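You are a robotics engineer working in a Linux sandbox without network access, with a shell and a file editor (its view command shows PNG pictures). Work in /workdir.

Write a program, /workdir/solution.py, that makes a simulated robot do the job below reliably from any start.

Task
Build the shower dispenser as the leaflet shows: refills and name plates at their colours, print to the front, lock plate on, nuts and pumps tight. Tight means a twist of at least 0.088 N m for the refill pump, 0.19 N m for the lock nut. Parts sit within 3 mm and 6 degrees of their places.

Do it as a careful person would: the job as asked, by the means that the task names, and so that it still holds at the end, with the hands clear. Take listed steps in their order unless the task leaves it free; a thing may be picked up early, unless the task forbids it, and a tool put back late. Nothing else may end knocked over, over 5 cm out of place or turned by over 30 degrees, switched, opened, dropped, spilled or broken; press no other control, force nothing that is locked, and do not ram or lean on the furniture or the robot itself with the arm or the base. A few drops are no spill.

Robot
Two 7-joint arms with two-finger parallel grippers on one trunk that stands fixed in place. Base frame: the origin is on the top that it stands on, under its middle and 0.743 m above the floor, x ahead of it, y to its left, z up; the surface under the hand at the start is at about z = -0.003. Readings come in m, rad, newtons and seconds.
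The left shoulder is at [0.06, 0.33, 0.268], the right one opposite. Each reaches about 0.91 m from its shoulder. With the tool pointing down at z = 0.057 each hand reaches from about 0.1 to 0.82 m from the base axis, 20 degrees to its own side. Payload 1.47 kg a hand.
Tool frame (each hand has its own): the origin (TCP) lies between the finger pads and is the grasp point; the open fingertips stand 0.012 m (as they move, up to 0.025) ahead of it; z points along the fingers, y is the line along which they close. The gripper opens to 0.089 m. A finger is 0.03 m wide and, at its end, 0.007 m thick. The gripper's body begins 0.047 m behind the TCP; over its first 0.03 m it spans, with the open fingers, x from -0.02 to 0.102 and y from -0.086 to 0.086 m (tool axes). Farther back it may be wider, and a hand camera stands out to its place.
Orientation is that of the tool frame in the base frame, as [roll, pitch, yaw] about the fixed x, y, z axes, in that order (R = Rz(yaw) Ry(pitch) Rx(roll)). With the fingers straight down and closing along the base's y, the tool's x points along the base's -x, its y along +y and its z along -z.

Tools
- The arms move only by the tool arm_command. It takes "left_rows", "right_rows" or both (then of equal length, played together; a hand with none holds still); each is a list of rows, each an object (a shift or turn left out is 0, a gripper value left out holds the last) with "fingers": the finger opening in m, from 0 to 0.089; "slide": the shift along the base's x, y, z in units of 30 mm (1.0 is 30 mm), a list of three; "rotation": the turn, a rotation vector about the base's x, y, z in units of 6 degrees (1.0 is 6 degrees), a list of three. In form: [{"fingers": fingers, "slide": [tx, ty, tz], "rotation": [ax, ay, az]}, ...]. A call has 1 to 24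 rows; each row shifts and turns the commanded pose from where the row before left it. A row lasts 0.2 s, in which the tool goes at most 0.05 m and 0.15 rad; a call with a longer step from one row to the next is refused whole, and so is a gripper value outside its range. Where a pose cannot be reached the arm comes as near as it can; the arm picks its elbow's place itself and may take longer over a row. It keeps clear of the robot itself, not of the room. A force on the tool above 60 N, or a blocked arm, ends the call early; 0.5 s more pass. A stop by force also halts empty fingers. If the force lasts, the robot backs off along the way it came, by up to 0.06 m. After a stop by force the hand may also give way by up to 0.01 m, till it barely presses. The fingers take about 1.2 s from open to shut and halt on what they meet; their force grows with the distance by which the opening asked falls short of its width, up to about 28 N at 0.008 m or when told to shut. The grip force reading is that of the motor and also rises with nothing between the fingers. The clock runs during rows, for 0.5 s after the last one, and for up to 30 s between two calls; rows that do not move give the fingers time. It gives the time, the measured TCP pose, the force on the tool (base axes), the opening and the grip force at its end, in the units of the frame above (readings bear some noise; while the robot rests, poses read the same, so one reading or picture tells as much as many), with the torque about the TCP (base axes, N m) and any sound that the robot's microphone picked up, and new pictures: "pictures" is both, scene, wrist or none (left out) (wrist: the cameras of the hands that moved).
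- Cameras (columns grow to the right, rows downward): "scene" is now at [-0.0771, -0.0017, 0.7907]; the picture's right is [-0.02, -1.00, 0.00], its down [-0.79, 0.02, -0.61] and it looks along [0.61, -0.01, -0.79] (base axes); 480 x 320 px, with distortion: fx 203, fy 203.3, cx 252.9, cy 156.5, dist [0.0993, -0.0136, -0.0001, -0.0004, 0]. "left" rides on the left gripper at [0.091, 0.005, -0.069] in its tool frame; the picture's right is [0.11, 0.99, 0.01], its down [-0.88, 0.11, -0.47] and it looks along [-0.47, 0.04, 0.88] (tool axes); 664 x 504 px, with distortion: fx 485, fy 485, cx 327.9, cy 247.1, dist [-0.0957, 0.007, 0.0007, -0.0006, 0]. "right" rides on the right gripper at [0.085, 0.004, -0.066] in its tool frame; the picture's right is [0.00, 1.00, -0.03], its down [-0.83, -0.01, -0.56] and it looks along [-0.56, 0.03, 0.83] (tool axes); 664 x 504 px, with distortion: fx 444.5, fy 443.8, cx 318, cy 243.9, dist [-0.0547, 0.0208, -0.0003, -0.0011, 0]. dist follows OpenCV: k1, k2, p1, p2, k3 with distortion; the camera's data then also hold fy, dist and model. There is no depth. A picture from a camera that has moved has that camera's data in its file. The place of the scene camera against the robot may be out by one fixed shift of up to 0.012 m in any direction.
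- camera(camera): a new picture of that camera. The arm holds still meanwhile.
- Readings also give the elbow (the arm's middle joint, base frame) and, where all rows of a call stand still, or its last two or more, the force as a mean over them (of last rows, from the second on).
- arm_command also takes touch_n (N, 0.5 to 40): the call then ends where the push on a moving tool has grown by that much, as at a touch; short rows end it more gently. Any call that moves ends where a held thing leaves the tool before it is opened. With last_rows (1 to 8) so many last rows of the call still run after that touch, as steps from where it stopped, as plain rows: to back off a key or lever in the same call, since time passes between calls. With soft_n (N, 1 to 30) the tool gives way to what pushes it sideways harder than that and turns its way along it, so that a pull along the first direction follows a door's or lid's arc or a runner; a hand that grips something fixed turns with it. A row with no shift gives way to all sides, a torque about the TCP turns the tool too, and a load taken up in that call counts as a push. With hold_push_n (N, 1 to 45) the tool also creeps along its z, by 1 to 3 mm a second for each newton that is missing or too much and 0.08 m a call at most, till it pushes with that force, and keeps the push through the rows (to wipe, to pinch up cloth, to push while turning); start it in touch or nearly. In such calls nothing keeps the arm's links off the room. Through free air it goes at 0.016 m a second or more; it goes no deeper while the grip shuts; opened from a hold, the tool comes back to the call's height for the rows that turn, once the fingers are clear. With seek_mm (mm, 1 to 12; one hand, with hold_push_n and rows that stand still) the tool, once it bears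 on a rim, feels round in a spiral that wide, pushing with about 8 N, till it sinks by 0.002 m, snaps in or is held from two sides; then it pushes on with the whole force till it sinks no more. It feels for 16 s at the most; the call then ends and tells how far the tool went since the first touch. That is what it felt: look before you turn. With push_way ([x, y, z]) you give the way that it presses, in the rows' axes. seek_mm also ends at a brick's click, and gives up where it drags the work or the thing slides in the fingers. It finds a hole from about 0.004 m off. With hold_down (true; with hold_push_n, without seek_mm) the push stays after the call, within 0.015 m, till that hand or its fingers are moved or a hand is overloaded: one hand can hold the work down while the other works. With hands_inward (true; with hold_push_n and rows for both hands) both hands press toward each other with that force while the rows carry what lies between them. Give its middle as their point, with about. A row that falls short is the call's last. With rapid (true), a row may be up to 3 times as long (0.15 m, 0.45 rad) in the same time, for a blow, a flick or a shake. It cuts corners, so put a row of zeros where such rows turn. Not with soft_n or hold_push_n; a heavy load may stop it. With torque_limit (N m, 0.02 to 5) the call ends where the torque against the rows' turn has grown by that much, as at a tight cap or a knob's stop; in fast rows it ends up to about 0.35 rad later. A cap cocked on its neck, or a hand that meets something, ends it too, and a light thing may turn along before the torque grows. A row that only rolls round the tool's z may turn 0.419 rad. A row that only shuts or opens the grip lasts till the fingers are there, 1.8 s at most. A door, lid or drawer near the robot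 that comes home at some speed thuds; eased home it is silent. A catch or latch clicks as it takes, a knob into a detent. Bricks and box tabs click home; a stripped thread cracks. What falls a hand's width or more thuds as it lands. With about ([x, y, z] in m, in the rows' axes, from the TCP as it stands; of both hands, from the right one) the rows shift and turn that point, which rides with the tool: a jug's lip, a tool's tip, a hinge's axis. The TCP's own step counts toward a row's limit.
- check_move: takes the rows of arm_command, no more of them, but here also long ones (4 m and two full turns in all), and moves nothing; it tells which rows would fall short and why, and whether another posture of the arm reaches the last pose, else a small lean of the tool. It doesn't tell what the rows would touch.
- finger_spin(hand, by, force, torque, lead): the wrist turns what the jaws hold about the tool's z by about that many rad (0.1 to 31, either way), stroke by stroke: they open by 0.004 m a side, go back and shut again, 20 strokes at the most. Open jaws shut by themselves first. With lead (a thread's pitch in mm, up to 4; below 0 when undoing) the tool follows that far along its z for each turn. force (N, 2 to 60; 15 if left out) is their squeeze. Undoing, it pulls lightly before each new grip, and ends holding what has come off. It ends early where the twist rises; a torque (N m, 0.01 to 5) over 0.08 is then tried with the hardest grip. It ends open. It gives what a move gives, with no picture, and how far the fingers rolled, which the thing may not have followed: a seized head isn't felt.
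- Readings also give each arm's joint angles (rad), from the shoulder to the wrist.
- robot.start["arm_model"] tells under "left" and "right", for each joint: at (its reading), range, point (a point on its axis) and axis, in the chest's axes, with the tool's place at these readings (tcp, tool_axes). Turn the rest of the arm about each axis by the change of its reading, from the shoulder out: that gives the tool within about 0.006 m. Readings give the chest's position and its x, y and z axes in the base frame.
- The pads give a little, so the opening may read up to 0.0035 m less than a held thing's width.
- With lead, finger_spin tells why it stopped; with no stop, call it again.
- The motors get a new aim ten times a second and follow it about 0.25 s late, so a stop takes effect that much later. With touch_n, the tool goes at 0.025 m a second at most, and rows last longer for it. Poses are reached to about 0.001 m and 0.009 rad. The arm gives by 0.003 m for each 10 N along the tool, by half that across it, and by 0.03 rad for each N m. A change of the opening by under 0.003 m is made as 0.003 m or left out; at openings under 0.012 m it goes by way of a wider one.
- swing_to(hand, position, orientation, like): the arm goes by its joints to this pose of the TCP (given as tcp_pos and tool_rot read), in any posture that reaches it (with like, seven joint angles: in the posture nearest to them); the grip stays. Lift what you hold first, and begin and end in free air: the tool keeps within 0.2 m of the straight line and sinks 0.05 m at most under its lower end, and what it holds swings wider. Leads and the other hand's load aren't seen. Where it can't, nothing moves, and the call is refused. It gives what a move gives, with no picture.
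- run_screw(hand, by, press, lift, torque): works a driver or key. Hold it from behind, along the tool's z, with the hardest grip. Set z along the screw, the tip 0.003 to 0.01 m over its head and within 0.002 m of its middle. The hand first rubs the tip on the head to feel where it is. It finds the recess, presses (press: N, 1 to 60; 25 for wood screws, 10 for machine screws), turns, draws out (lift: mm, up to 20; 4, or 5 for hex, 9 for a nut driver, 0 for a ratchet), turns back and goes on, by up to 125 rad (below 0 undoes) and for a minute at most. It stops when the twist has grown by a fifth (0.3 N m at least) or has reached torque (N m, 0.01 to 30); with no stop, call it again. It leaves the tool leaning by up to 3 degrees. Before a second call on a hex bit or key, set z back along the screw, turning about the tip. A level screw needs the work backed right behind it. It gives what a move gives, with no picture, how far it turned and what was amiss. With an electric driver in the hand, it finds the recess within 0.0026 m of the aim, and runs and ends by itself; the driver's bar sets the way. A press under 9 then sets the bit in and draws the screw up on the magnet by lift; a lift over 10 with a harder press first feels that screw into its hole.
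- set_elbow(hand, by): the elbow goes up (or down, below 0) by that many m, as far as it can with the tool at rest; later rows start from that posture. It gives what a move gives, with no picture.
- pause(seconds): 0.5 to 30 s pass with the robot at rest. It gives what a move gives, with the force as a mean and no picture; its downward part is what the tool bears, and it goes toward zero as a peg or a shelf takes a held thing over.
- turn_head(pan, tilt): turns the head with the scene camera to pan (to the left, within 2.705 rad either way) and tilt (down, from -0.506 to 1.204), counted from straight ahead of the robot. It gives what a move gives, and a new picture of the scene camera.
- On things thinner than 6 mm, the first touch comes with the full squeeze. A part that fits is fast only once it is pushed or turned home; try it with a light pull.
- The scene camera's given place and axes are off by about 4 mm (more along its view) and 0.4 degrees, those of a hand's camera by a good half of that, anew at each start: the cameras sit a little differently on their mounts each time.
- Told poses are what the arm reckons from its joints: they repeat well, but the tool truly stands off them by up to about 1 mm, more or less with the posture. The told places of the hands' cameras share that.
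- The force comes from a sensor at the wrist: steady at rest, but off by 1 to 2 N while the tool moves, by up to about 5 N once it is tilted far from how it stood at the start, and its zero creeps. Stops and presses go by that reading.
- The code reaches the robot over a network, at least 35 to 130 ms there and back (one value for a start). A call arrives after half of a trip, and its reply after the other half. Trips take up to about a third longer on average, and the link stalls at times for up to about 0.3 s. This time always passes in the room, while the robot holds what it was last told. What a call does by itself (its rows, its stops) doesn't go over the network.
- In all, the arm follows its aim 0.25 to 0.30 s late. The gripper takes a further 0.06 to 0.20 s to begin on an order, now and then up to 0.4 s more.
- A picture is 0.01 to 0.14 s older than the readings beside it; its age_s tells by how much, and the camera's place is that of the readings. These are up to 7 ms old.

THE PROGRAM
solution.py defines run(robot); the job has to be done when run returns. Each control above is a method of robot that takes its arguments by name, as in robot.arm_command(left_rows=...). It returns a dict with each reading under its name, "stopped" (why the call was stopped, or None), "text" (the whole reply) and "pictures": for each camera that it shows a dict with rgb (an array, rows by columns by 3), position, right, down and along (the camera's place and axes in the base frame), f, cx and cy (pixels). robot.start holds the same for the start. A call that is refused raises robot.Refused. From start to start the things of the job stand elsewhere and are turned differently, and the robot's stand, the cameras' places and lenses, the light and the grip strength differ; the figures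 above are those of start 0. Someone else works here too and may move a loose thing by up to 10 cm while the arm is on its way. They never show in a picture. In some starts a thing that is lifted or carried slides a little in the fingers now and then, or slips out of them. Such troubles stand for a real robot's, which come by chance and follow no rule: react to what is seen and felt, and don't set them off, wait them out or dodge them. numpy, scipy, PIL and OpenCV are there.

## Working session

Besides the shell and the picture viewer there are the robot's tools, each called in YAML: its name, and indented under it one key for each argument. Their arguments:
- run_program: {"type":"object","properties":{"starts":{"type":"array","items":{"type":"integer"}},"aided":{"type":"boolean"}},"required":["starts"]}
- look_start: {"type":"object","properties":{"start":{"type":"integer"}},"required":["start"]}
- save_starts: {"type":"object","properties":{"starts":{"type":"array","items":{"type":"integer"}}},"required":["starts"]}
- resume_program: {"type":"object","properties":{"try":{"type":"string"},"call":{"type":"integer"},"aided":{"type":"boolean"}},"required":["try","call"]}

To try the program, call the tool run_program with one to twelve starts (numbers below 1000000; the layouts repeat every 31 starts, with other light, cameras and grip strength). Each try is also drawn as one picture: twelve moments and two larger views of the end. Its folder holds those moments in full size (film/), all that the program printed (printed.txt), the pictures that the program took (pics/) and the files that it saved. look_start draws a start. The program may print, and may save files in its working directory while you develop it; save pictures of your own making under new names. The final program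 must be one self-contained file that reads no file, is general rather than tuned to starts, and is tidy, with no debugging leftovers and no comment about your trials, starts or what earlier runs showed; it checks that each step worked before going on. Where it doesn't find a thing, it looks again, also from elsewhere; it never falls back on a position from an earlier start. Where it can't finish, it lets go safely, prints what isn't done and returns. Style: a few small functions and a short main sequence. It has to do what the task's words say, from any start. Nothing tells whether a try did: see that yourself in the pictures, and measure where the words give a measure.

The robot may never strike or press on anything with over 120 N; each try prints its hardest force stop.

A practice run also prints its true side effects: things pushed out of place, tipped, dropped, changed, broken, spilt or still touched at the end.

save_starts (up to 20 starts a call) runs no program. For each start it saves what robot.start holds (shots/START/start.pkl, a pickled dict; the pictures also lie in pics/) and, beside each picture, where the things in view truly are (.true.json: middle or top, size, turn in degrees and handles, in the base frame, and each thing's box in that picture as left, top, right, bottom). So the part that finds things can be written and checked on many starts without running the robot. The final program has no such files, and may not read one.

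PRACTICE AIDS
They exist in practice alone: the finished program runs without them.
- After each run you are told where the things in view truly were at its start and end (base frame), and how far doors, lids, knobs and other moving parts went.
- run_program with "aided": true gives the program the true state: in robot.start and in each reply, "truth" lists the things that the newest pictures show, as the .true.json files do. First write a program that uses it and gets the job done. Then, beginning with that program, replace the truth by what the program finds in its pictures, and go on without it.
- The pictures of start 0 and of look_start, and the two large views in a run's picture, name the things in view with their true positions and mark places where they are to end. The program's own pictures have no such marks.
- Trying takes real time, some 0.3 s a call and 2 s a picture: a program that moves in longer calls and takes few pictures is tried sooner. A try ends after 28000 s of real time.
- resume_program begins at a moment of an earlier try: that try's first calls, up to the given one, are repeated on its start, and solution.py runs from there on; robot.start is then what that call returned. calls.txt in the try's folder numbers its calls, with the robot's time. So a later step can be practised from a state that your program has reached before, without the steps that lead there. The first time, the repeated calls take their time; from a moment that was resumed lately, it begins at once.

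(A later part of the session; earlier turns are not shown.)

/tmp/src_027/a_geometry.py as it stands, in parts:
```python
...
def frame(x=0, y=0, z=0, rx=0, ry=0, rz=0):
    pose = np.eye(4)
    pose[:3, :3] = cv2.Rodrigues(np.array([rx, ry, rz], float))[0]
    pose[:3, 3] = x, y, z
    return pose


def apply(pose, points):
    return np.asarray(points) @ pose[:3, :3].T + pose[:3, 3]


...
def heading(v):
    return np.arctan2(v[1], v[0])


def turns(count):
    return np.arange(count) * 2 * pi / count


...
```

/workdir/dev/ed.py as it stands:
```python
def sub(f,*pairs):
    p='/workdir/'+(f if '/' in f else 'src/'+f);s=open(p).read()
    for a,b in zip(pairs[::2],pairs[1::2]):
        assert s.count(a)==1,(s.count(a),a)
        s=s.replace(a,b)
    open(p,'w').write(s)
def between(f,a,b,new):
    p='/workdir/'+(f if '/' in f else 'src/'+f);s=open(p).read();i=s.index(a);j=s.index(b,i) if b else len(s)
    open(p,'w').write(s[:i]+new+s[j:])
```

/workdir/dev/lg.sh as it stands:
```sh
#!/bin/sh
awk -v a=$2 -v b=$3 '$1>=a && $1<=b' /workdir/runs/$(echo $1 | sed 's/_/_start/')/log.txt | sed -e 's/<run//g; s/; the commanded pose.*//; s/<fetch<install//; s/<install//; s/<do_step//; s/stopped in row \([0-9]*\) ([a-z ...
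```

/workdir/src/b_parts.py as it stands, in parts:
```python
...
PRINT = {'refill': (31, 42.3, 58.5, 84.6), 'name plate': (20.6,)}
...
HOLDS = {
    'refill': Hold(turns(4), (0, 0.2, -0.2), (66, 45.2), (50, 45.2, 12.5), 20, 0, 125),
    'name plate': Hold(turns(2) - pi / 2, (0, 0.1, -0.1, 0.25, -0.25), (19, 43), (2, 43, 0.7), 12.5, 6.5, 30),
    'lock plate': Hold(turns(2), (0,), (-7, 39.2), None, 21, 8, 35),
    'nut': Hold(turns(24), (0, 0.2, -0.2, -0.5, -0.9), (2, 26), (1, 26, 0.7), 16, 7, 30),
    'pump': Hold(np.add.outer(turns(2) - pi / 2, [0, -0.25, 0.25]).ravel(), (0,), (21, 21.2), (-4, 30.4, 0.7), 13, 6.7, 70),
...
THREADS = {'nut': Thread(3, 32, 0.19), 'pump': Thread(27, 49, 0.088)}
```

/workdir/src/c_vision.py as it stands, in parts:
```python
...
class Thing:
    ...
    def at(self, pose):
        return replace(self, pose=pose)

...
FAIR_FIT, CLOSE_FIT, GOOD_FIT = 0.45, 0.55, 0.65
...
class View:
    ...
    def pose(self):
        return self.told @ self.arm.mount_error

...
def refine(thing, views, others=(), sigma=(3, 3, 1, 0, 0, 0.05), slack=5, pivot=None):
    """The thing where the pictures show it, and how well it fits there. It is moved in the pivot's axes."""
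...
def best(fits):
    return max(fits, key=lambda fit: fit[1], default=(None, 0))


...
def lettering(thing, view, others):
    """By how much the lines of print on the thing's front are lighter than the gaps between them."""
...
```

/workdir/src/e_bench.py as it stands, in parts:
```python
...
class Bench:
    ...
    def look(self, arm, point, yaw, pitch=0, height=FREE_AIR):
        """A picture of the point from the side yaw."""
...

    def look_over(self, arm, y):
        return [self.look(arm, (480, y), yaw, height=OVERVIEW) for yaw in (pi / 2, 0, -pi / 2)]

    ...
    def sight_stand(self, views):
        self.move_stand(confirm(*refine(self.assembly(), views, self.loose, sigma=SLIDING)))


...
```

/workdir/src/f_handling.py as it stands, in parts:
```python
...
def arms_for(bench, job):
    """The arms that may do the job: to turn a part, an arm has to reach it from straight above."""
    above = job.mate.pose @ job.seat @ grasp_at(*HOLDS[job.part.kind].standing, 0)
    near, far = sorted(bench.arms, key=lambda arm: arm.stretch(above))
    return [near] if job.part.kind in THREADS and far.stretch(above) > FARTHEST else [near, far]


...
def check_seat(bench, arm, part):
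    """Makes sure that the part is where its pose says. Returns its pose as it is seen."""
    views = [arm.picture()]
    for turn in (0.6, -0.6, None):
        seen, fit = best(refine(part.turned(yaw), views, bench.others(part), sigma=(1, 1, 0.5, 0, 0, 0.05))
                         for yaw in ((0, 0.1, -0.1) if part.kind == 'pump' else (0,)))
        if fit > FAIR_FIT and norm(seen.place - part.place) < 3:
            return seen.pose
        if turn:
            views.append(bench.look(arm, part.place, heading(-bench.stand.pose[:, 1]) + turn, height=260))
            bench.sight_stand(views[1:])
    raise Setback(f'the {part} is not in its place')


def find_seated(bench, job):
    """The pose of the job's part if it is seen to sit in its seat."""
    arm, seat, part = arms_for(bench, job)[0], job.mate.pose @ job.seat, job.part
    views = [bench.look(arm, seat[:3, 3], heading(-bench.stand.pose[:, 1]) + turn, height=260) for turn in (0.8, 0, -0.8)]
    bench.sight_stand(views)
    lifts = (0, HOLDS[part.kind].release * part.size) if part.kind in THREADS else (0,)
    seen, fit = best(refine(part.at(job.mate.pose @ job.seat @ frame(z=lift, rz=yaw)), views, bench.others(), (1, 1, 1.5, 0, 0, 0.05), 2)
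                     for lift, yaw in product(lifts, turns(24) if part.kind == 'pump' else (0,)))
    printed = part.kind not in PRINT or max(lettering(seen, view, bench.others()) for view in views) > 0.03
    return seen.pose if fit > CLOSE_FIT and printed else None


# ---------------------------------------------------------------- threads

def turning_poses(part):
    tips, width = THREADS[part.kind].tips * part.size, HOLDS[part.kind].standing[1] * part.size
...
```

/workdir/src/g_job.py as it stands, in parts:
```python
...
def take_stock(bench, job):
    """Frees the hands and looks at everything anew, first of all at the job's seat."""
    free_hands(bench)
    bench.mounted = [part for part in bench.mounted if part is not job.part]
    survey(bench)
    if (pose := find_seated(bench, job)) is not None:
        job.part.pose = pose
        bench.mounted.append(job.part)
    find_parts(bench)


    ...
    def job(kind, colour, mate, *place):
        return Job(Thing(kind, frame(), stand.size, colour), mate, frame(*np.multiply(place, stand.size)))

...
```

View /workdir/pics/m.png

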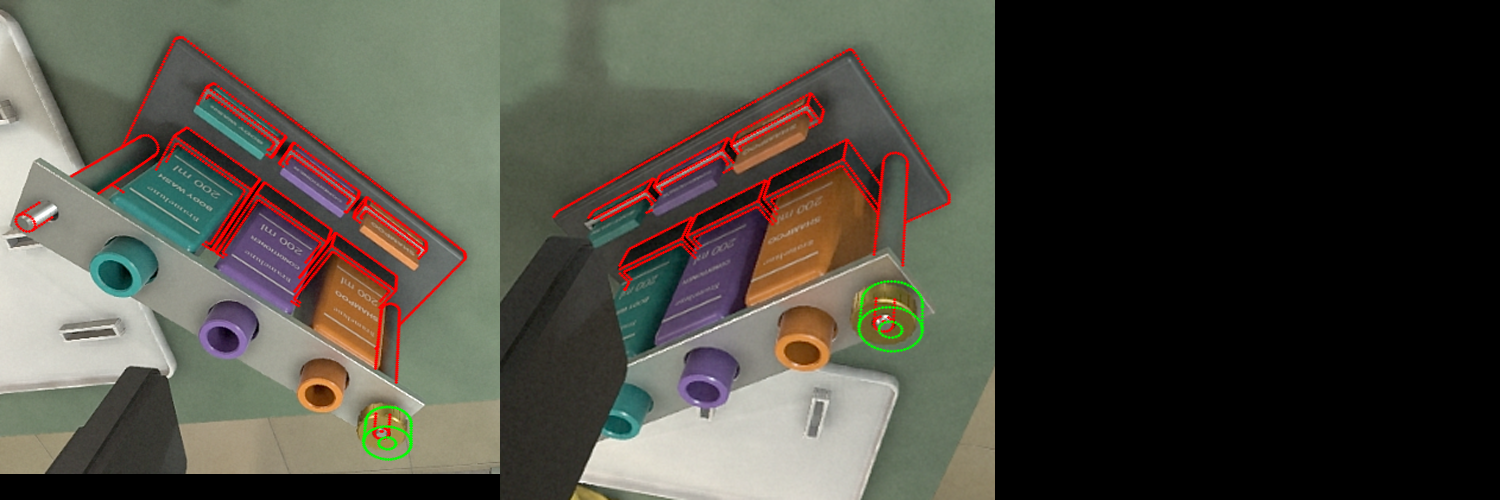

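```bash
cd /workdir && cat > /tmp/e5.py <<'EOF'
from ed import *
between('f_handling.py','def find_seated','# ---------------------------------------------------------------- threads','''def find_seated(bench, job):
    """Counts the job's part as mounted, if it is seen to sit in its seat."""
    arm, part, others = arms_for(bench, job)[0], job.part, bench.others()
    views = [bench.look_from_front(arm, apply(job.mate.pose, job.seat[:3, 3]), turn) for turn in (0.8, 0, -0.8)]
    bench.sight_stand(views)
    seat = job.mate.pose @ job.seat
    lifts = (0, HOLDS[part.kind].release * part.size) if part.kind in THREADS else (0,)
    seen, fit = best(refine(part.at(seat @ frame(z=lift, rz=yaw)), views, others, sigma=(1, 1, 1.5, 0, 0, 0.05), slack=2)
                     for lift, yaw in product(lifts, turns(24) if part.kind == 'pump' else (0,)))
    if fit > CLOSE_FIT and (part.kind not in PRINT or max(lettering(seen, view, others) for view in views) > 0.03):
        part.pose = frame(z=(seat - seen.pose)[2, 3]) @ seen.pose
        bench.mounted.append(part)


''')
sub('f_handling.py',"bench.look(arm, part.place, heading(-bench.stand.pose[:, 1]) + turn, height=260)","bench.look_from_front(arm, part.place, turn)")
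sub('e_bench.py','''    def look_over(''','''    def look_from_front(self, arm, point, turn):
        return self.look(arm, point, heading(-self.stand.pose[:, 1]) + turn, height=260)

    def look_over(''')
sub('g_job.py','''    if (pose := find_seated(bench, job)) is not None:
        job.part.pose = pose
        bench.mounted.append(job.part)
''','''    find_seated(bench, job)
''')
EOF
PYTHONPATH=dev python3 -B /tmp/e5.py && ./build.sh && rm -rf /tmp/src_034 && cp -r src /tmp/src_034; df -h /workdir | tail -1
```

```text
1458 solution.py
/dev/vda        252G  7.2G   74G   9% /
```

run_program:
  starts: [62,63,64,65,66,67,68,69,70,80,88,104]

```text
start 62: the program ran to its end; ended at 1757 s after 889 calls; force stops 0; side effects: none; picture: runs/034_start62/film.png
truly, at the start (base frame, m): dispenser stand middle [0.497, 0.024, 0.064], turned -102.0 degrees; shampoo refill middle [0.453, -0.269, 0.06], turned 56.0 degrees; shampoo plate middle [0.529, -0.191, 0.016], turned -89.0 degrees; conditioner refill middle [0.539, -0.302, 0.06], turned -58.0 degrees; conditioner plate middle [0.476, -0.184, 0.016], turned 90.0 degrees; body wash refill middle [0.375, -0.295, 0.06], turned 3.0 degrees; body wash plate middle [0.368, -0.192, 0.016], turned -91.0 degrees; lock plate middle [0.533, 0.33, 0.015], turned -13.0 degrees; lock nut middle [0.553, 0.265, 0.008], turned 67.0 degrees; lock nut middle [0.49, 0.285, 0.008], turned 121.0 degrees; refill pump middle [0.629, 0.214, 0.049], turned 78.0 degrees; refill pump middle [0.545, 0.209, 0.049], turned 118.0 degrees; refill pump middle [0.462, 0.204, 0.049], turned 112.0 degrees; shower dispenser leaflet middle [0.198, 0.042, 0.129], turned 85.0 degrees; bottle tray middle [0.467, -0.236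, 0.004], turned 92.0 degrees; pump tray middle [0.538, 0.267, 0.031], turned 93.0 degrees
truly, at the end (base frame, m): dispenser stand middle [0.496, 0.023, 0.064], turned -102.0 degrees; shampoo refill middle [0.521, 0.075, 0.069], turned -103.0 degrees; shampoo plate middle [0.469, 0.087, 0.026], turned -102.0 degrees; conditioner refill middle [0.509, 0.021, 0.069], turned -103.0 degrees; conditioner plate middle [0.457, 0.031, 0.026], turned -101.0 degrees; body wash refill middle [0.498, -0.034, 0.069], turned -104.0 degrees; body wash plate middle [0.445, -0.023, 0.026], turned -102.0 degrees; lock plate middle [0.509, 0.021, 0.111], turned 78.0 degrees; lock nut middle [0.529, 0.116, 0.121], turned 55.0 degrees; lock nut middle [0.489, -0.074, 0.121], turned 99.0 degrees; refill pump middle [0.518, 0.076, 0.112], turned -102.0 degrees; refill pump middle [0.506, 0.022, 0.112], turned -99.0 degrees; refill pump middle [0.494, -0.033, 0.112], turned -105.0 degrees
237 Once more, as the purple name plate slipped out of the fingers.
314 Once more, as the lock plate slipped out of the fingers.
387 Once more, as something is in the way to the brass nut.
887 The dispenser is built.
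889 clock 1757.0 cpu 211

start 63: the program ran to its end; ended at 1485 s after 747 calls; force stops 0; side effects: none; picture: runs/034_start63/film.png
truly, at the start (base frame, m): dispenser stand middle [0.515, -0.001, 0.064], turned -89.0 degrees; shampoo refill middle [0.466, -0.318, 0.06], turned 17.0 degrees; shampoo plate middle [0.379, -0.206, 0.015], turned -105.0 degrees; conditioner refill middle [0.38, -0.311, 0.06], turned -144.0 degrees; conditioner plate middle [0.472, -0.225, 0.015], turned -81.0 degrees; body wash refill middle [0.552, -0.317, 0.06], turned 103.0 degrees; body wash plate middle [0.558, -0.205, 0.015], turned -104.0 degrees; lock plate middle [0.503, 0.334, 0.014], turned -7.0 degrees; lock nut middle [0.573, 0.276, 0.006], turned -1.0 degrees; lock nut middle [0.461, 0.246, 0.006], turned 134.0 degrees; refill pump middle [0.622, 0.237, 0.049], turned 107.0 degrees; refill pump middle [0.54, 0.211, 0.049], turned 76.0 degrees; refill pump middle [0.458, 0.185, 0.049], turned 107.0 degrees; bottle tray middle [0.486, -0.27, 0.002], turned 91.0 degrees; shower dispenser leaflet middle [0.179, 0.022, 0.127], turned 87.0 degrees; pump tray middle [0.518, 0.268, 0.03], turned 107.0 degrees
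truly, at the end (base frame, m): dispenser stand middle [0.515, -0.001, 0.064], turned -88.0 degrees; shampoo refill middle [0.528, 0.057, 0.07], turned -88.0 degrees; shampoo plate middle [0.473, 0.055, 0.025], turned -88.0 degrees; conditioner refill middle [0.53, -0.001, 0.07], turned -89.0 degrees; conditioner plate middle [0.475, -0.001, 0.025], turned -88.0 degrees; body wash refill middle [0.53, -0.058, 0.07], turned -89.0 degrees; body wash plate middle [0.476, -0.06, 0.025], turned -88.0 degrees; lock plate middle [0.529, 0.0, 0.113], turned 91.0 degrees; lock nut middle [0.526, 0.1, 0.123], turned -162.0 degrees; lock nut middle [0.532, -0.1, 0.123], turned -24.0 degrees; refill pump middle [0.525, 0.057, 0.114], turned -87.0 degrees; refill pump middle [0.526, -0.001, 0.114], turned -88.0 degrees; refill pump middle [0.527, -0.058, 0.114], turned -91.0 degrees
745 The dispenser is built.
747 clock 1484.6 cpu 133

start 64: the program ran to its end; ended at 1275 s after 649 calls; force stops 0; side effects: none; picture: runs/034_start64/film.png
truly, at the start (base frame, m): dispenser stand middle [0.522, -0.11, 0.064], turned 176.0 degrees; shampoo refill middle [0.38, -0.366, 0.06], turned -144.0 degrees; shampoo plate middle [0.465, -0.278, 0.014], turned -80.0 degrees; conditioner refill middle [0.568, -0.354, 0.06], turned -178.0 degrees; conditioner plate middle [0.387, -0.275, 0.014], turned 95.0 degrees; body wash refill middle [0.497, -0.367, 0.06], turned 43.0 degrees; body wash plate middle [0.554, -0.282, 0.014], turned 110.0 degrees; lock plate middle [0.528, 0.259, 0.012], turned -13.0 degrees; lock nut middle [0.554, 0.196, 0.005], turned -43.0 degrees; lock nut middle [0.473, 0.185, 0.005], turned 140.0 degrees; refill pump middle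 [0.596, 0.113, 0.049], turned 82.0 degrees; refill pump middle [0.508, 0.125, 0.049], turned 82.0 degrees; refill pump middle [0.42, 0.137, 0.049], turned 82.0 degrees; bottle tray middle [0.48, -0.32, 0.0], turned 95.0 degrees; pump tray middle [0.513, 0.188, 0.03], turned 82.0 degrees; shower dispenser leaflet middle [0.192, 0.032, 0.126], turned 89.0 degrees
truly, at the end (base frame, m): dispenser stand middle [0.522, -0.11, 0.064], turned 176.0 degrees; shampoo refill middle [0.58, -0.129, 0.07], turned 176.0 degrees; shampoo plate middle [0.464, -0.278, 0.014], turned -81.0 degrees; conditioner refill middle [0.521, -0.125, 0.07], turned 176.0 degrees; conditioner plate middle [0.388, -0.275, 0.014], turned 95.0 degrees; body wash refill middle [0.462, -0.121, 0.07], turned 176.0 degrees; body wash plate middle [0.554, -0.282, 0.014], turned 110.0 degrees; lock plate middle [0.528, 0.259, 0.012], turned -13.0 degrees; lock nut middle [0.554, 0.196, 0.005], turned -43.0 degrees; lock nut middle [0.473, 0.185, 0.005], turned 140.0 degrees; refill pump middle [0.596, 0.113, 0.049], turned 82.0 degrees; refill pump middle [0.508, 0.125, 0.049], turned 82.0 degrees; refill pump middle [0.42, 0.137, 0.049], turned 82.0 degrees
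190 Once more, as it found no way there; nothing moved.
192 Once more, as it found no way there; nothing moved.
194 Once more, as it found no way there; nothing moved.
253 Once more, as it found no way there; nothing moved.
256 Once more, as it found no way there; nothing moved.
258 Once more, as it found no way there; nothing moved.
316 Once more, as it found no way there; nothing moved.
319 Once more, as it found no way there; nothing moved.
322 Once more, as it found no way there; nothing moved.
381 Once more, as it found no way there; nothing moved.
384 Once more, as it found no way there; nothing moved.
386 Once more, as it found no way there; nothing moved.
444 Once more, as it found no way there; nothing moved.
447 Once more, as it found no way there; nothing moved.
449 Once more, as it found no way there; nothing moved.
507 Once more, as it found no way there; nothing moved.
510 Once more, as it found no way there; nothing moved.
513 Once more, as it found no way there; nothing moved.
572 Once more, as it found no way there; nothing moved.
574 Once more, as it found no way there; nothing moved.
576 Once more, as it found no way there; nothing moved.
635 Once more, as it found no way there; nothing moved.
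638 Once more, as it found no way there; nothing moved.
640 Stopped, as it found no way there; nothing moved. Not fitted: orange name plate, purple name plate, teal name plate, lock plate, brass nut, brass nut, pump, pump, pump.
649 clock 1274.6 cpu 314

start 65: the program ran to its end; ended at 1849 s after 985 calls; force stops 0; side effects: none; picture: runs/034_start65/film.png
truly, at the start (base frame, m): dispenser stand middle [0.582, -0.073, 0.062], turned 169.0 degrees; shampoo refill middle [0.587, -0.335, 0.058], turned 134.0 degrees; shampoo plate middle [0.599, -0.249, 0.017], turned 85.0 degrees; conditioner refill middle [0.513, -0.324, 0.058], turned 108.0 degrees; conditioner plate middle [0.414, -0.232, 0.017], turned 74.0 degrees; body wash refill middle [0.419, -0.305, 0.058], turned -50.0 degrees; body wash plate middle [0.499, -0.255, 0.017], turned -100.0 degrees; lock plate middle [0.534, 0.274, 0.016], turned -179.0 degrees; lock nut middle [0.559, 0.199, 0.009], turned 124.0 degrees; lock nut middle [0.483, 0.207, 0.009], turned 130.0 degrees; refill pump middle [0.612, 0.159, 0.048], turned 62.0 degrees; refill pump middle [0.533, 0.16, 0.048], turned 100.0 degrees; refill pump middle [0.454, 0.16, 0.048], turned 90.0 degrees; shower dispenser leaflet middle [0.233, -0.028, 0.131], turned 82.0 degrees; bottle tray middle [0.505, -0.287, 0.005], turned 83.0 degrees; yellow t-shirt middle [0.353, -0.519, 0.03], its own corners (two of the hem, then the upper outer ends) [[0.347, -0.44, 0.0], [0.357, -0.512, 0.0], [0.256, -0.569, 0.0], [0.429, -0.463, 0.0]], the middle of its top edge [0.332, -0.603, 0.004], 20% lying open
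truly, at the end (base frame, m): dispenser stand middle [0.582, -0.073, 0.062], turned 167.0 degrees; shampoo refill middle [0.631, -0.097, 0.068], turned 165.0 degrees; conditioner refill middle [0.58, -0.086, 0.068], turned 166.0 degrees; body wash refill middle [0.528, -0.074, 0.068], turned 166.0 degrees; lock plate middle [0.579, -0.085, 0.107], turned 167.0 degrees; lock nut middle [0.489, -0.065, 0.116], turned -100.0 degrees; refill pump middle [0.528, -0.071, 0.108], turned 169.0 degrees; refill pump middle [0.58, -0.082, 0.108], turned 169.0 degrees; refill pump middle [0.632, -0.094, 0.108], turned 167.0 degrees
414 Once more, as the brass nut is not where it was expected.
461 Once more, as something is in the way to the brass nut.
512 Once more, as it found no way there; nothing moved.
515 Once more, as it found no way there; nothing moved.
518 Once more, as it found no way there; nothing moved.
983 The dispenser is built.
985 clock 1849.4 cpu 197

start 66: the program ran to its end; ended at 2041 s after 1085 calls; force stops 0; side effects: none; picture: runs/034_start66/film.png
truly, at the start (base frame, m): dispenser stand middle [0.532, -0.08, 0.065], turned -81.0 degrees; shampoo refill middle [0.355, -0.378, 0.061], turned -135.0 degrees; shampoo plate middle [0.433, -0.264, 0.018], turned -100.0 degrees; conditioner refill middle [0.425, -0.358, 0.061], turned -71.0 degrees; conditioner plate middle [0.356, -0.266, 0.018], turned 82.0 degrees; body wash refill middle [0.502, -0.407, 0.061], turned 164.0 degrees; body wash plate middle [0.514, -0.303, 0.018], turned 92.0 degrees; lock plate middle [0.527, 0.278, 0.017], turned 9.0 degrees; lock nut middle [0.564, 0.198, 0.01], turned 116.0 degrees; lock nut middle [0.498, 0.188, 0.01], turned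 33.0 degrees; refill pump middle [0.631, 0.164, 0.051], turned 97.0 degrees; refill pump middle [0.548, 0.154, 0.051], turned 89.0 degrees; refill pump middle [0.466, 0.143, 0.051], turned 62.0 degrees; shower dispenser leaflet middle [0.188, 0.012, 0.131], turned 80.0 degrees; bottle tray middle [0.444, -0.328, 0.006], turned 83.0 degrees; pump tray middle [0.538, 0.212, 0.033], turned 97.0 degrees
truly, at the end (base frame, m): dispenser stand middle [0.531, -0.08, 0.065], turned -81.0 degrees; shampoo refill middle [0.536, -0.023, 0.071], turned -83.0 degrees; shampoo plate middle [0.484, -0.031, 0.028], turned -81.0 degrees; conditioner refill middle [0.544, -0.077, 0.071], turned -81.0 degrees; conditioner plate middle [0.492, -0.087, 0.028], turned -81.0 degrees; body wash refill middle [0.553, -0.133, 0.071], turned -83.0 degrees; body wash plate middle [0.501, -0.141, 0.028], turned -81.0 degrees; lock plate middle [0.544, -0.078, 0.113], turned -81.0 degrees; lock nut middle [0.53, 0.017, 0.122], turned -9.0 degrees; lock nut middle [0.559, -0.174, 0.122], turned -103.0 degrees; refill pump middle [0.533, -0.024, 0.114], turned -79.0 degrees; refill pump middle [0.541, -0.078, 0.114], turned -80.0 degrees; refill pump middle [0.549, -0.134, 0.114], turned -82.0 degrees
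1083 The dispenser is built.
1085 clock 2041.0 cpu 137

start 67: the program ran to its end; ended at 1800 s after 971 calls; force stops 0; side effects: none; picture: runs/034_start67/film.png
truly, at the start (base frame, m): dispenser stand middle [0.488, -0.062, 0.058], turned -110.0 degrees; shampoo refill middle [0.376, -0.324, 0.055], turned 26.0 degrees; shampoo plate middle [0.448, -0.248, 0.013], turned 96.0 degrees; conditioner refill middle [0.47, -0.337, 0.055], turned 99.0 degrees; conditioner plate middle [0.54, -0.255, 0.013], turned -91.0 degrees; body wash refill middle [0.53, -0.329, 0.055], turned -170.0 degrees; body wash plate middle [0.39, -0.254, 0.013], turned 93.0 degrees; lock plate middle [0.485, 0.27, 0.012], turned -5.0 degrees; lock nut middle [0.506, 0.203, 0.005], turned 44.0 degrees; lock nut middle [0.447, 0.226, 0.005], turned -14.0 degrees; refill pump middle [0.574, 0.155, 0.044], turned 92.0 degrees; refill pump middle [0.494, 0.152, 0.044], turned 61.0 degrees; refill pump middle [0.412, 0.15, 0.044], turned 126.0 degrees; shower dispenser leaflet middle [0.183, 0.014, 0.127], turned 89.0 degrees; pump tray middle [0.488, 0.209, 0.027], turned 92.0 degrees; bottle tray middle [0.459, -0.301, 0.001], turned 89.0 degrees
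truly, at the end (base frame, m): dispenser stand middle [0.485, -0.061, 0.058], turned -111.0 degrees; shampoo refill middle [0.517, -0.016, 0.064], turned -112.0 degrees; shampoo plate middle [0.468, 0.003, 0.022], turned -111.0 degrees; conditioner refill middle [0.497, -0.066, 0.064], turned -113.0 degrees; conditioner plate middle [0.45, -0.047, 0.022], turned -112.0 degrees; body wash refill middle [0.478, -0.116, 0.064], turned -113.0 degrees; body wash plate middle [0.431, -0.098, 0.022], turned -111.0 degrees; lock plate middle [0.497, -0.065, 0.104], turned 69.0 degrees; lock nut middle [0.531, 0.022, 0.114], turned 31.0 degrees; lock nut middle [0.464, -0.153, 0.114], turned -38.0 degrees; refill pump middle [0.514, -0.015, 0.105], turned -110.0 degrees; refill pump middle [0.494, -0.064, 0.105], turned -116.0 degrees; refill pump middle [0.475, -0.115, 0.105], turned -113.0 degrees
308 Once more, as something is in the way to the brass nut.
725 Once more, as something is in the way to the pump.
969 The dispenser is built.
971 clock 1800.2 cpu 191

start 68: the program ran to its end; ended at 1554 s after 844 calls; force stops 0; side effects: none; picture: runs/034_start68/film.png
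truly, at the start (base frame, m): dispenser stand middle [0.515, 0.0, 0.062], turned 30.0 degrees; shampoo refill middle [0.503, -0.249, 0.059], turned -56.0 degrees; shampoo plate middle [0.413, -0.174, 0.017], turned -98.0 degrees; conditioner refill middle [0.582, -0.257, 0.059], turned 122.0 degrees; conditioner plate middle [0.496, -0.18, 0.017], turned -102.0 degrees; body wash refill middle [0.425, -0.275, 0.059], turned 135.0 degrees; body wash plate middle [0.572, -0.168, 0.017], turned 82.0 degrees; lock plate middle [0.564, 0.355, 0.016], turned -9.0 degrees; lock nut middle [0.594, 0.259, 0.009], turned 156.0 degrees; lock nut middle [0.496, 0.28, 0.009], turned -42.0 degrees; refill pump middle [0.636, 0.227, 0.049], turned 85.0 degrees; refill pump middle [0.556, 0.234, 0.049], turned 85.0 degrees; refill pump middle [0.477, 0.241, 0.049], turned 85.0 degrees; shower dispenser leaflet middle [0.222, -0.008, 0.131], turned 94.0 degrees; bottle tray middle [0.505, -0.222, 0.005], turned 87.0 degrees; pump tray middle [0.558, 0.29, 0.031], turned 85.0 degrees
truly, at the end (base frame, m): dispenser stand middle [0.513, 0.0, 0.062], turned 30.0 degrees; shampoo refill middle [0.46, -0.015, 0.068], turned 29.0 degrees; shampoo plate middle [0.485, -0.06, 0.027], turned 30.0 degrees; conditioner refill middle [0.507, 0.011, 0.068], turned 28.0 degrees; conditioner plate middle [0.532, -0.032, 0.027], turned 29.0 degrees; body wash refill middle [0.553, 0.037, 0.068], turned 29.0 degrees; body wash plate middle [0.578, -0.006, 0.027], turned 29.0 degrees; lock plate middle [0.506, 0.011, 0.108], turned -151.0 degrees; lock nut middle [0.426, -0.035, 0.117], turned -151.0 degrees; lock nut middle [0.587, 0.057, 0.117], turned 22.0 degrees; refill pump middle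 [0.462, -0.018, 0.109], turned 34.0 degrees; refill pump middle [0.508, 0.008, 0.109], turned 29.0 degrees; refill pump middle [0.554, 0.034, 0.109], turned 27.0 degrees
842 The dispenser is built.
844 clock 1554.0 cpu 133

start 69: the program ran to its end; ended at 1652 s after 850 calls; force stops 0; side effects: none; picture: runs/034_start69/film.png
truly, at the start (base frame, m): dispenser stand middle [0.538, 0.059, 0.07], turned 3.0 degrees; shampoo refill middle [0.596, -0.204, 0.066], turned 130.0 degrees; shampoo plate middle [0.59, -0.107, 0.02], turned 92.0 degrees; conditioner refill middle [0.428, -0.232, 0.066], turned -1.0 degrees; conditioner plate middle [0.49, -0.135, 0.02], turned 100.0 degrees; body wash refill middle [0.524, -0.245, 0.066], turned 42.0 degrees; body wash plate middle [0.44, -0.149, 0.02], turned -81.0 degrees; lock plate middle [0.563, 0.408, 0.019], turned 161.0 degrees; lock nut middle [0.614, 0.322, 0.012], turned 143.0 degrees; lock nut middle [0.509, 0.328, 0.012], turned 122.0 degrees; refill pump middle [0.635, 0.269, 0.055], turned 93.0 degrees; refill pump middle [0.548, 0.282, 0.055], turned 81.0 degrees; refill pump middle [0.462, 0.296, 0.055], turned 71.0 degrees; bottle tray middle [0.521, -0.186, 0.007], turned 97.0 degrees; shower dispenser leaflet middle [0.213, 0.045, 0.132], turned 86.0 degrees; pump tray middle [0.554, 0.344, 0.036], turned 81.0 degrees
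truly, at the end (base frame, m): dispenser stand middle [0.536, 0.06, 0.07], turned 3.0 degrees; shampoo refill middle [0.477, 0.072, 0.076], turned 3.0 degrees; shampoo plate middle [0.48, 0.016, 0.031], turned 3.0 degrees; conditioner refill middle [0.535, 0.075, 0.076], turned 2.0 degrees; conditioner plate middle [0.538, 0.019, 0.031], turned 3.0 degrees; body wash refill middle [0.593, 0.077, 0.076], turned 3.0 degrees; lock plate middle [0.536, 0.075, 0.12], turned 2.0 degrees; lock nut middle [0.434, 0.07, 0.13], turned -32.0 degrees; refill pump middle [0.478, 0.069, 0.121], turned 5.0 degrees; refill pump middle [0.536, 0.072, 0.121], turned 5.0 degrees; refill pump middle [0.593, 0.073, 0.121], turned 1.0 degrees
848 The dispenser is built.
850 clock 1651.8 cpu 137

start 70: the program ran to its end; ended at 1527 s after 836 calls; force stops 0; side effects: none; picture: runs/034_start70/film.png
truly, at the start (base frame, m): dispenser stand middle [0.544, -0.003, 0.061], turned -169.0 degrees; shampoo refill middle [0.4, -0.304, 0.057], turned 98.0 degrees; shampoo plate middle [0.59, -0.184, 0.013], turned 90.0 degrees; conditioner refill middle [0.584, -0.304, 0.057], turned -174.0 degrees; conditioner plate middle [0.4, -0.193, 0.013], turned 101.0 degrees; body wash refill middle [0.517, -0.278, 0.057], turned 154.0 degrees; body wash plate middle [0.487, -0.181, 0.013], turned 95.0 degrees; lock plate middle [0.469, 0.353, 0.011], turned -172.0 degrees; lock nut middle [0.489, 0.297, 0.004], turned 136.0 degrees; lock nut middle [0.413, 0.298, 0.004], turned -159.0 degrees; refill pump middle [0.551, 0.22, 0.046], turned 89.0 degrees; refill pump middle [0.465, 0.222, 0.046], turned 89.0 degrees; refill pump middle [0.38, 0.224, 0.046], turned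 89.0 degrees; pump tray middle [0.463, 0.282, 0.028], turned 89.0 degrees; shower dispenser leaflet middle [0.183, -0.009, 0.125], turned 89.0 degrees; bottle tray middle [0.504, -0.235, -0.001], turned 90.0 degrees
truly, at the end (base frame, m): dispenser stand middle [0.544, -0.003, 0.061], turned -169.0 degrees; shampoo refill middle [0.603, -0.006, 0.067], turned -171.0 degrees; conditioner refill middle [0.547, -0.017, 0.067], turned -171.0 degrees; body wash refill middle [0.491, -0.027, 0.067], turned -170.0 degrees; lock plate middle [0.547, -0.017, 0.109], turned -169.0 degrees; lock nut middle [0.449, -0.036, 0.12], turned -28.0 degrees; refill pump middle [0.49, -0.024, 0.11], turned -168.0 degrees; refill pump middle [0.546, -0.014, 0.11], turned -170.0 degrees; refill pump middle [0.603, -0.003, 0.11], turned -171.0 degrees
834 The dispenser is built.
836 clock 1527.2 cpu 134

start 80: the program ran to its end; ended at 1653 s after 907 calls; force stops 0; side effects: none; picture: runs/034_start80/film.png
truly, at the start (base frame, m): dispenser stand middle [0.585, -0.094, 0.061], turned 168.0 degrees; shampoo refill middle [0.547, -0.331, 0.058], turned -133.0 degrees; shampoo plate middle [0.559, -0.237, 0.017], turned -85.0 degrees; conditioner refill middle [0.618, -0.304, 0.058], turned -3.0 degrees; conditioner plate middle [0.456, -0.227, 0.017], turned 103.0 degrees; body wash refill middle [0.444, -0.303, 0.058], turned 11.0 degrees; body wash plate middle [0.643, -0.213, 0.017], turned -96.0 degrees; lock plate middle [0.519, 0.263, 0.015], turned 25.0 degrees; lock nut middle [0.533, 0.205, 0.009], turned -168.0 degrees; lock nut middle [0.503, 0.183, 0.009], turned 100.0 degrees; refill pump middle [0.608, 0.148, 0.048], turned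 114.0 degrees; refill pump middle [0.53, 0.141, 0.048], turned 94.0 degrees; refill pump middle [0.451, 0.135, 0.048], turned 94.0 degrees; pump tray middle [0.522, 0.197, 0.031], turned 94.0 degrees; shower dispenser leaflet middle [0.217, -0.004, 0.131], turned 106.0 degrees; bottle tray middle [0.546, -0.274, 0.005], turned 87.0 degrees
truly, at the end (base frame, m): dispenser stand middle [0.584, -0.093, 0.061], turned 167.0 degrees; shampoo refill middle [0.633, -0.118, 0.067], turned 165.0 degrees; conditioner refill middle [0.581, -0.106, 0.067], turned 165.0 degrees; body wash refill middle [0.53, -0.093, 0.067], turned 166.0 degrees; lock plate middle [0.58, -0.105, 0.106], turned -14.0 degrees; lock nut middle [0.491, -0.085, 0.116], turned -178.0 degrees; refill pump middle [0.53, -0.09, 0.107], turned 169.0 degrees; refill pump middle [0.582, -0.103, 0.107], turned 165.0 degrees; refill pump middle [0.633, -0.115, 0.107], turned 168.0 degrees
905 The dispenser is built.
907 clock 1652.7 cpu 138

start 88: the program ran to its end; ended at 1714 s after 901 calls; force stops 0; side effects: none; picture: runs/034_start88/film.png
truly, at the start (base frame, m): dispenser stand middle [0.578, -0.002, 0.068], turned 161.0 degrees; shampoo refill middle [0.58, -0.268, 0.064], turned 179.0 degrees; shampoo plate middle [0.462, -0.155, 0.019], turned -94.0 degrees; conditioner refill middle [0.371, -0.288, 0.064], turned -171.0 degrees; conditioner plate middle [0.383, -0.151, 0.019], turned -111.0 degrees; body wash refill middle [0.477, -0.254, 0.064], turned -30.0 degrees; body wash plate middle [0.549, -0.189, 0.019], turned -93.0 degrees; lock plate middle [0.545, 0.351, 0.018], turned -178.0 degrees; lock nut middle [0.577, 0.303, 0.011], turned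 -142.0 degrees; lock nut middle [0.49, 0.266, 0.011], turned 8.0 degrees; refill pump middle [0.644, 0.226, 0.053], turned 95.0 degrees; refill pump middle [0.558, 0.218, 0.053], turned 95.0 degrees; refill pump middle [0.473, 0.21, 0.053], turned 94.0 degrees; shower dispenser leaflet middle [0.242, 0.105, 0.132], turned 84.0 degrees; pump tray middle [0.549, 0.278, 0.034], turned 95.0 degrees; bottle tray middle [0.482, -0.224, 0.006], turned 88.0 degrees
truly, at the end (base frame, m): dispenser stand middle [0.578, -0.003, 0.068], turned 161.0 degrees; shampoo refill middle [0.627, -0.035, 0.074], turned 160.0 degrees; conditioner refill middle [0.573, -0.016, 0.074], turned 161.0 degrees; body wash refill middle [0.52, 0.003, 0.074], turned 160.0 degrees; body wash plate middle [0.537, 0.055, 0.029], turned 161.0 degrees; lock plate middle [0.574, -0.017, 0.117], turned 160.0 degrees; lock nut middle [0.668, -0.049, 0.127], turned 115.0 degrees; lock nut middle [0.479, 0.017, 0.127], turned 79.0 degrees; refill pump middle [0.521, 0.007, 0.118], turned 163.0 degrees; refill pump middle [0.574, -0.013, 0.118], turned 161.0 degrees; refill pump middle [0.629, -0.032, 0.118], turned 160.0 degrees
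311 Once more, as stopped in row 6 (right hand): the arm was blocked (upper arm on something outside); the commanded pose is now the measured one.
359 Once more, as something is in the way to the brass nut.
899 The dispenser is built.
901 clock 1713.5 cpu 191

start 104: the program ran to its end; ended at 1619 s after 860 calls; force stops 0; side effects: none; picture: runs/034_start104/film.png
truly, at the start (base frame, m): dispenser stand middle [0.585, 0.028, 0.07], turned 168.0 degrees; shampoo refill middle [0.608, -0.31, 0.065], turned -1.0 degrees; shampoo plate middle [0.537, -0.226, 0.02], turned -85.0 degrees; conditioner refill middle [0.441, -0.326, 0.065], turned -29.0 degrees; conditioner plate middle [0.446, -0.214, 0.02], turned 102.0 degrees; body wash refill middle [0.524, -0.307, 0.065], turned -49.0 degrees; body wash plate middle [0.613, -0.212, 0.02], turned -102.0 degrees; lock plate middle [0.583, 0.32, 0.018], turned -28.0 degrees; lock nut middle [0.615, 0.237, 0.011], turned 99.0 degrees; lock nut middle [0.55, 0.244, 0.011], turned 4.0 degrees; refill pump middle [0.66, 0.175, 0.054], turned 101.0 degrees; refill pump middle [0.572, 0.188, 0.054], turned 81.0 degrees; refill pump middle [0.484, 0.201, 0.054], turned 53.0 degrees; shower dispenser leaflet middle [0.226, -0.061, 0.131], turned 87.0 degrees; pump tray middle [0.578, 0.251, 0.035], turned 81.0 degrees; bottle tray middle [0.548, -0.256, 0.006], turned 89.0 degrees
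truly, at the end (base frame, m): dispenser stand middle [0.586, 0.028, 0.07], turned 166.0 degrees; shampoo refill middle [0.639, -0.001, 0.076], turned 166.0 degrees; conditioner refill middle [0.583, 0.014, 0.076], turned 166.0 degrees; conditioner plate middle [0.595, 0.069, 0.03], turned 166.0 degrees; body wash refill middle [0.525, 0.028, 0.076], turned 166.0 degrees; body wash plate middle [0.538, 0.082, 0.03], turned 166.0 degrees; lock plate middle [0.582, 0.014, 0.12], turned -14.0 degrees; lock nut middle [0.482, 0.038, 0.131], turned 94.0 degrees; refill pump middle [0.526, 0.032, 0.121], turned 168.0 degrees; refill pump middle [0.584, 0.017, 0.121], turned 164.0 degrees; refill pump middle [0.64, 0.002, 0.121], turned 166.0 degrees
465 Once more, as the brass nut does not go into its seat.
478 Once more, as the brass nut does not go into its seat.
490 Once more, as the brass nut does not go into its seat.
541 Once more, as the brass nut is not where it was expected.
858 The dispenser is built.
860 clock 1618.7 cpu 230
```

```bash
cd /workdir; dev/lg.sh 034_64 180 194 330 | grep -v FIT; echo; dev/lg.sh 034_65 500 513 330 | grep -v FIT
```

```text
180 343 move<fly<travel l [450.5 -264.9 220.5] y-170.0 F [-1.0, 0.3, -0.1] T -0.01 w88.8 
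181 344 grip<pick l [450.5 -264.3 219.5] y-170.0 F [-1.0, 0.8, -0.5] T -0.03 w69.9 
182 351 move<descend<pick l [458.5 -279. 64.5] y-170.0 F [-0.8, 0.4, -0.6] T -0.01 w69.9 
185 354 grip<pick l [458.5 -279.1 64.8] y-170.0 F [-0.9, 0.4, -0.7] T -0.03 w51.9 
186 356 pick l [458.6 -279.1 42.9] y-170.0 F [-0.8, 0.2, -0.4] T 0.0 w51.9 
187 357 grip<pick l [458.7 -279.2 43.4] y-170.3 F [-0.5, 0.1, -0.3] T -0.01 w45.9 
188 359 move<fly<travel l [447.1 -258.8 241.2] y-170.3 F [-1.0, -0.1, -0.5] T 0.0 w45.9 
189 359 REFUSED swing_to {'hand': 'left', 'position': [(0.5043457872162183), (-0.060946161098219834), (0.24101587666578944)], 'orientation': [(3.141592653589793), (0.25), (1.498950679707442)], 'like': [(0.63408741502494), 0.2, 0, 1.8, 0, 1, (2.133038094732382)]} it found no way there; nothing moved
189 359 SETBACK call<swing<fly it found no way there; nothing moved
190 359 REFUSED swing_to {'hand': 'left', 'position': [(0.285), (0.37), (0.56)], 'orientation': [(3.141592653589793), (0.0), (0.8)], 'like': [(-0.17593962545252784), 0.2, 0, 1.8, 0, 1, (0.6240603745474722)]} it found no way there; nothing moved
190 359 SETBACK call<swing<fly it found no way there; nothing moved
190 359 ## Once more, as it found no way there; nothing moved.
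191 359 REFUSED swing_to {'hand': 'left', 'position': [(0.5043457872162183), (-0.060946161098219834), (0.24103988783514413)], 'orientation': [(3.141592653589793), (0.25), (1.498950679707442)], 'like': [(0.63408741502494), 0.2, 0, 1.8, 0, 1, (2.133038094732382)]} it found no way there; nothing moved
191 359 SETBACK call<swing<fly it found no way there; nothing moved
192 359 REFUSED swing_to {'hand': 'left', 'position': [(0.285), (0.37), (0.56)], 'orientation': [(3.141592653589793), (0.0), (0.8)], 'like': [(-0.17593962545252784), 0.2, 0, 1.8, 0, 1, (0.6240603745474722)]} it found no way there; nothing moved
192 359 SETBACK call<swing<fly it found no way there; nothing moved
192 359 ## Once more, as it found no way there; nothing moved.
193 359 REFUSED swing_to {'hand': 'left', 'position': [(0.5043457872162183), (-0.060946161098219834), (0.24103988783514413)], 'orientation': [(3.141592653589793), (0.25), (1.498950679707442)], 'like': [(0.63408741502494), 0.2, 0, 1.8, 0, 1, (2.133038094732382)]} it found no way there; nothing moved
193 359 SETBACK call<swing<fly it found no way there; nothing moved
194 359 REFUSED swing_to {'hand': 'left', 'position': [(0.285), (0.37), (0.56)], 'orientation': [(3.141592653589793), (0.0), (0.8)], 'like': [(-0.17593962545252784), 0.2, 0, 1.8, 0, 1, (0.6240603745474722)]} it found no way there; nothing moved
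194 359 SETBACK call<swing<fly it found no way there; nothing moved
194 359 ## Once more, as it found no way there; nothing moved.

500 976 PLAN ('left', 'brass nut', array([-90. , 51.6]), [(array([12. , 48.6]), '-1.6'), (array([12. , 48.6]), '0.0')]) dt0.0
501 982 swing<fly<travel l [554.8 218.5 220.3] y-83.2 F [-0.9, -1.5, -0.2] T 0.13 w88.8 [-0.8 0.2 0.7 2.1 0.9 1.1 -2.1] 
502 983 grip<pick l [554.7 218.4 220. ] y-83.1 F [-1.1, -1.5, -0.3] T 0.15 w48.8 
503 990 move<descend<pick l [555.4 218.4 50.9] y-83.1 F [-0.9, -1.5, -0.1] T 0.13 w48.8 
506 993 grip<pick l [555. 217.9 50.9] y-83.1 F [-1.2, -1.6, 0.0] T 0.16 w30.8 
507 995 pick l [556.1 217.7 31.1] y-83.1 F [-1.2, -1.2, -0.1] T 0.16 w30.8 
508 996 grip<pick l [556.5 218.3 31.5] y-83.2 F [-0.4, -1.2, 1.4] T 0.17 w23.6 
509 998 move<fly<travel l [556. 218. 223.9] y-83.1 F [-0.9, -1.4, -0.4] T 0.12 w22.4 
510 998 REFUSED swing_to {'hand': 'left', 'position': [(0.5277627427234424), (0.00494833897985361), (0.2243821954933829)], 'orientation': [(-3.1415926535897927), (-0.9000000000000001), (-0.7293274532018934)], 'like': [(0.545003951562863), 0.2, 0, 1.8, 0, 1, (-0.18432350163903033)]} it found no way there; nothing moved
510 998 SETBACK call<swing<fly it found no way there; nothing moved
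511 1002 swing<fly<travel l [285.4 370.3 559.8] y45.9 F [-0.1, -0.9, -1.5] T -0.01 w22.4 [-0.2 -0.5 0. 1.5 -0. 2.2 0.6] 
512 1002 REFUSED swing_to {'hand': 'left', 'position': [(0.5277627427234424), (0.00494833897985361), (0.2243821954933829)], 'orientation': [(-3.1415926535897927), (-0.9000000000000001), (-0.7293274532018934)], 'like': [(0.545003951562863), 0.2, 0, 1.8, 0, 1, (-0.18432350163903033)]} it found no way there; nothing moved
512 1002 SETBACK call<swing<fly it found no way there; nothing moved
512 1002 ## Once more, as it found no way there; nothing moved.
513 1002 REFUSED swing_to {'hand': 'left', 'position': [(0.5277627427234424), (0.00494833897985361), (0.2382970347546907)], 'orientation': [(-3.1415926535897927), (-0.9000000000000001), (-0.7293274532018934)], 'like': [(0.545003951562863), 0.2, 0, 1.8, 0, 1, (-0.18432350163903033)]} it found no way there; nothing moved
513 1002 SETBACK call<swing<fly it found no way there; nothing moved
```

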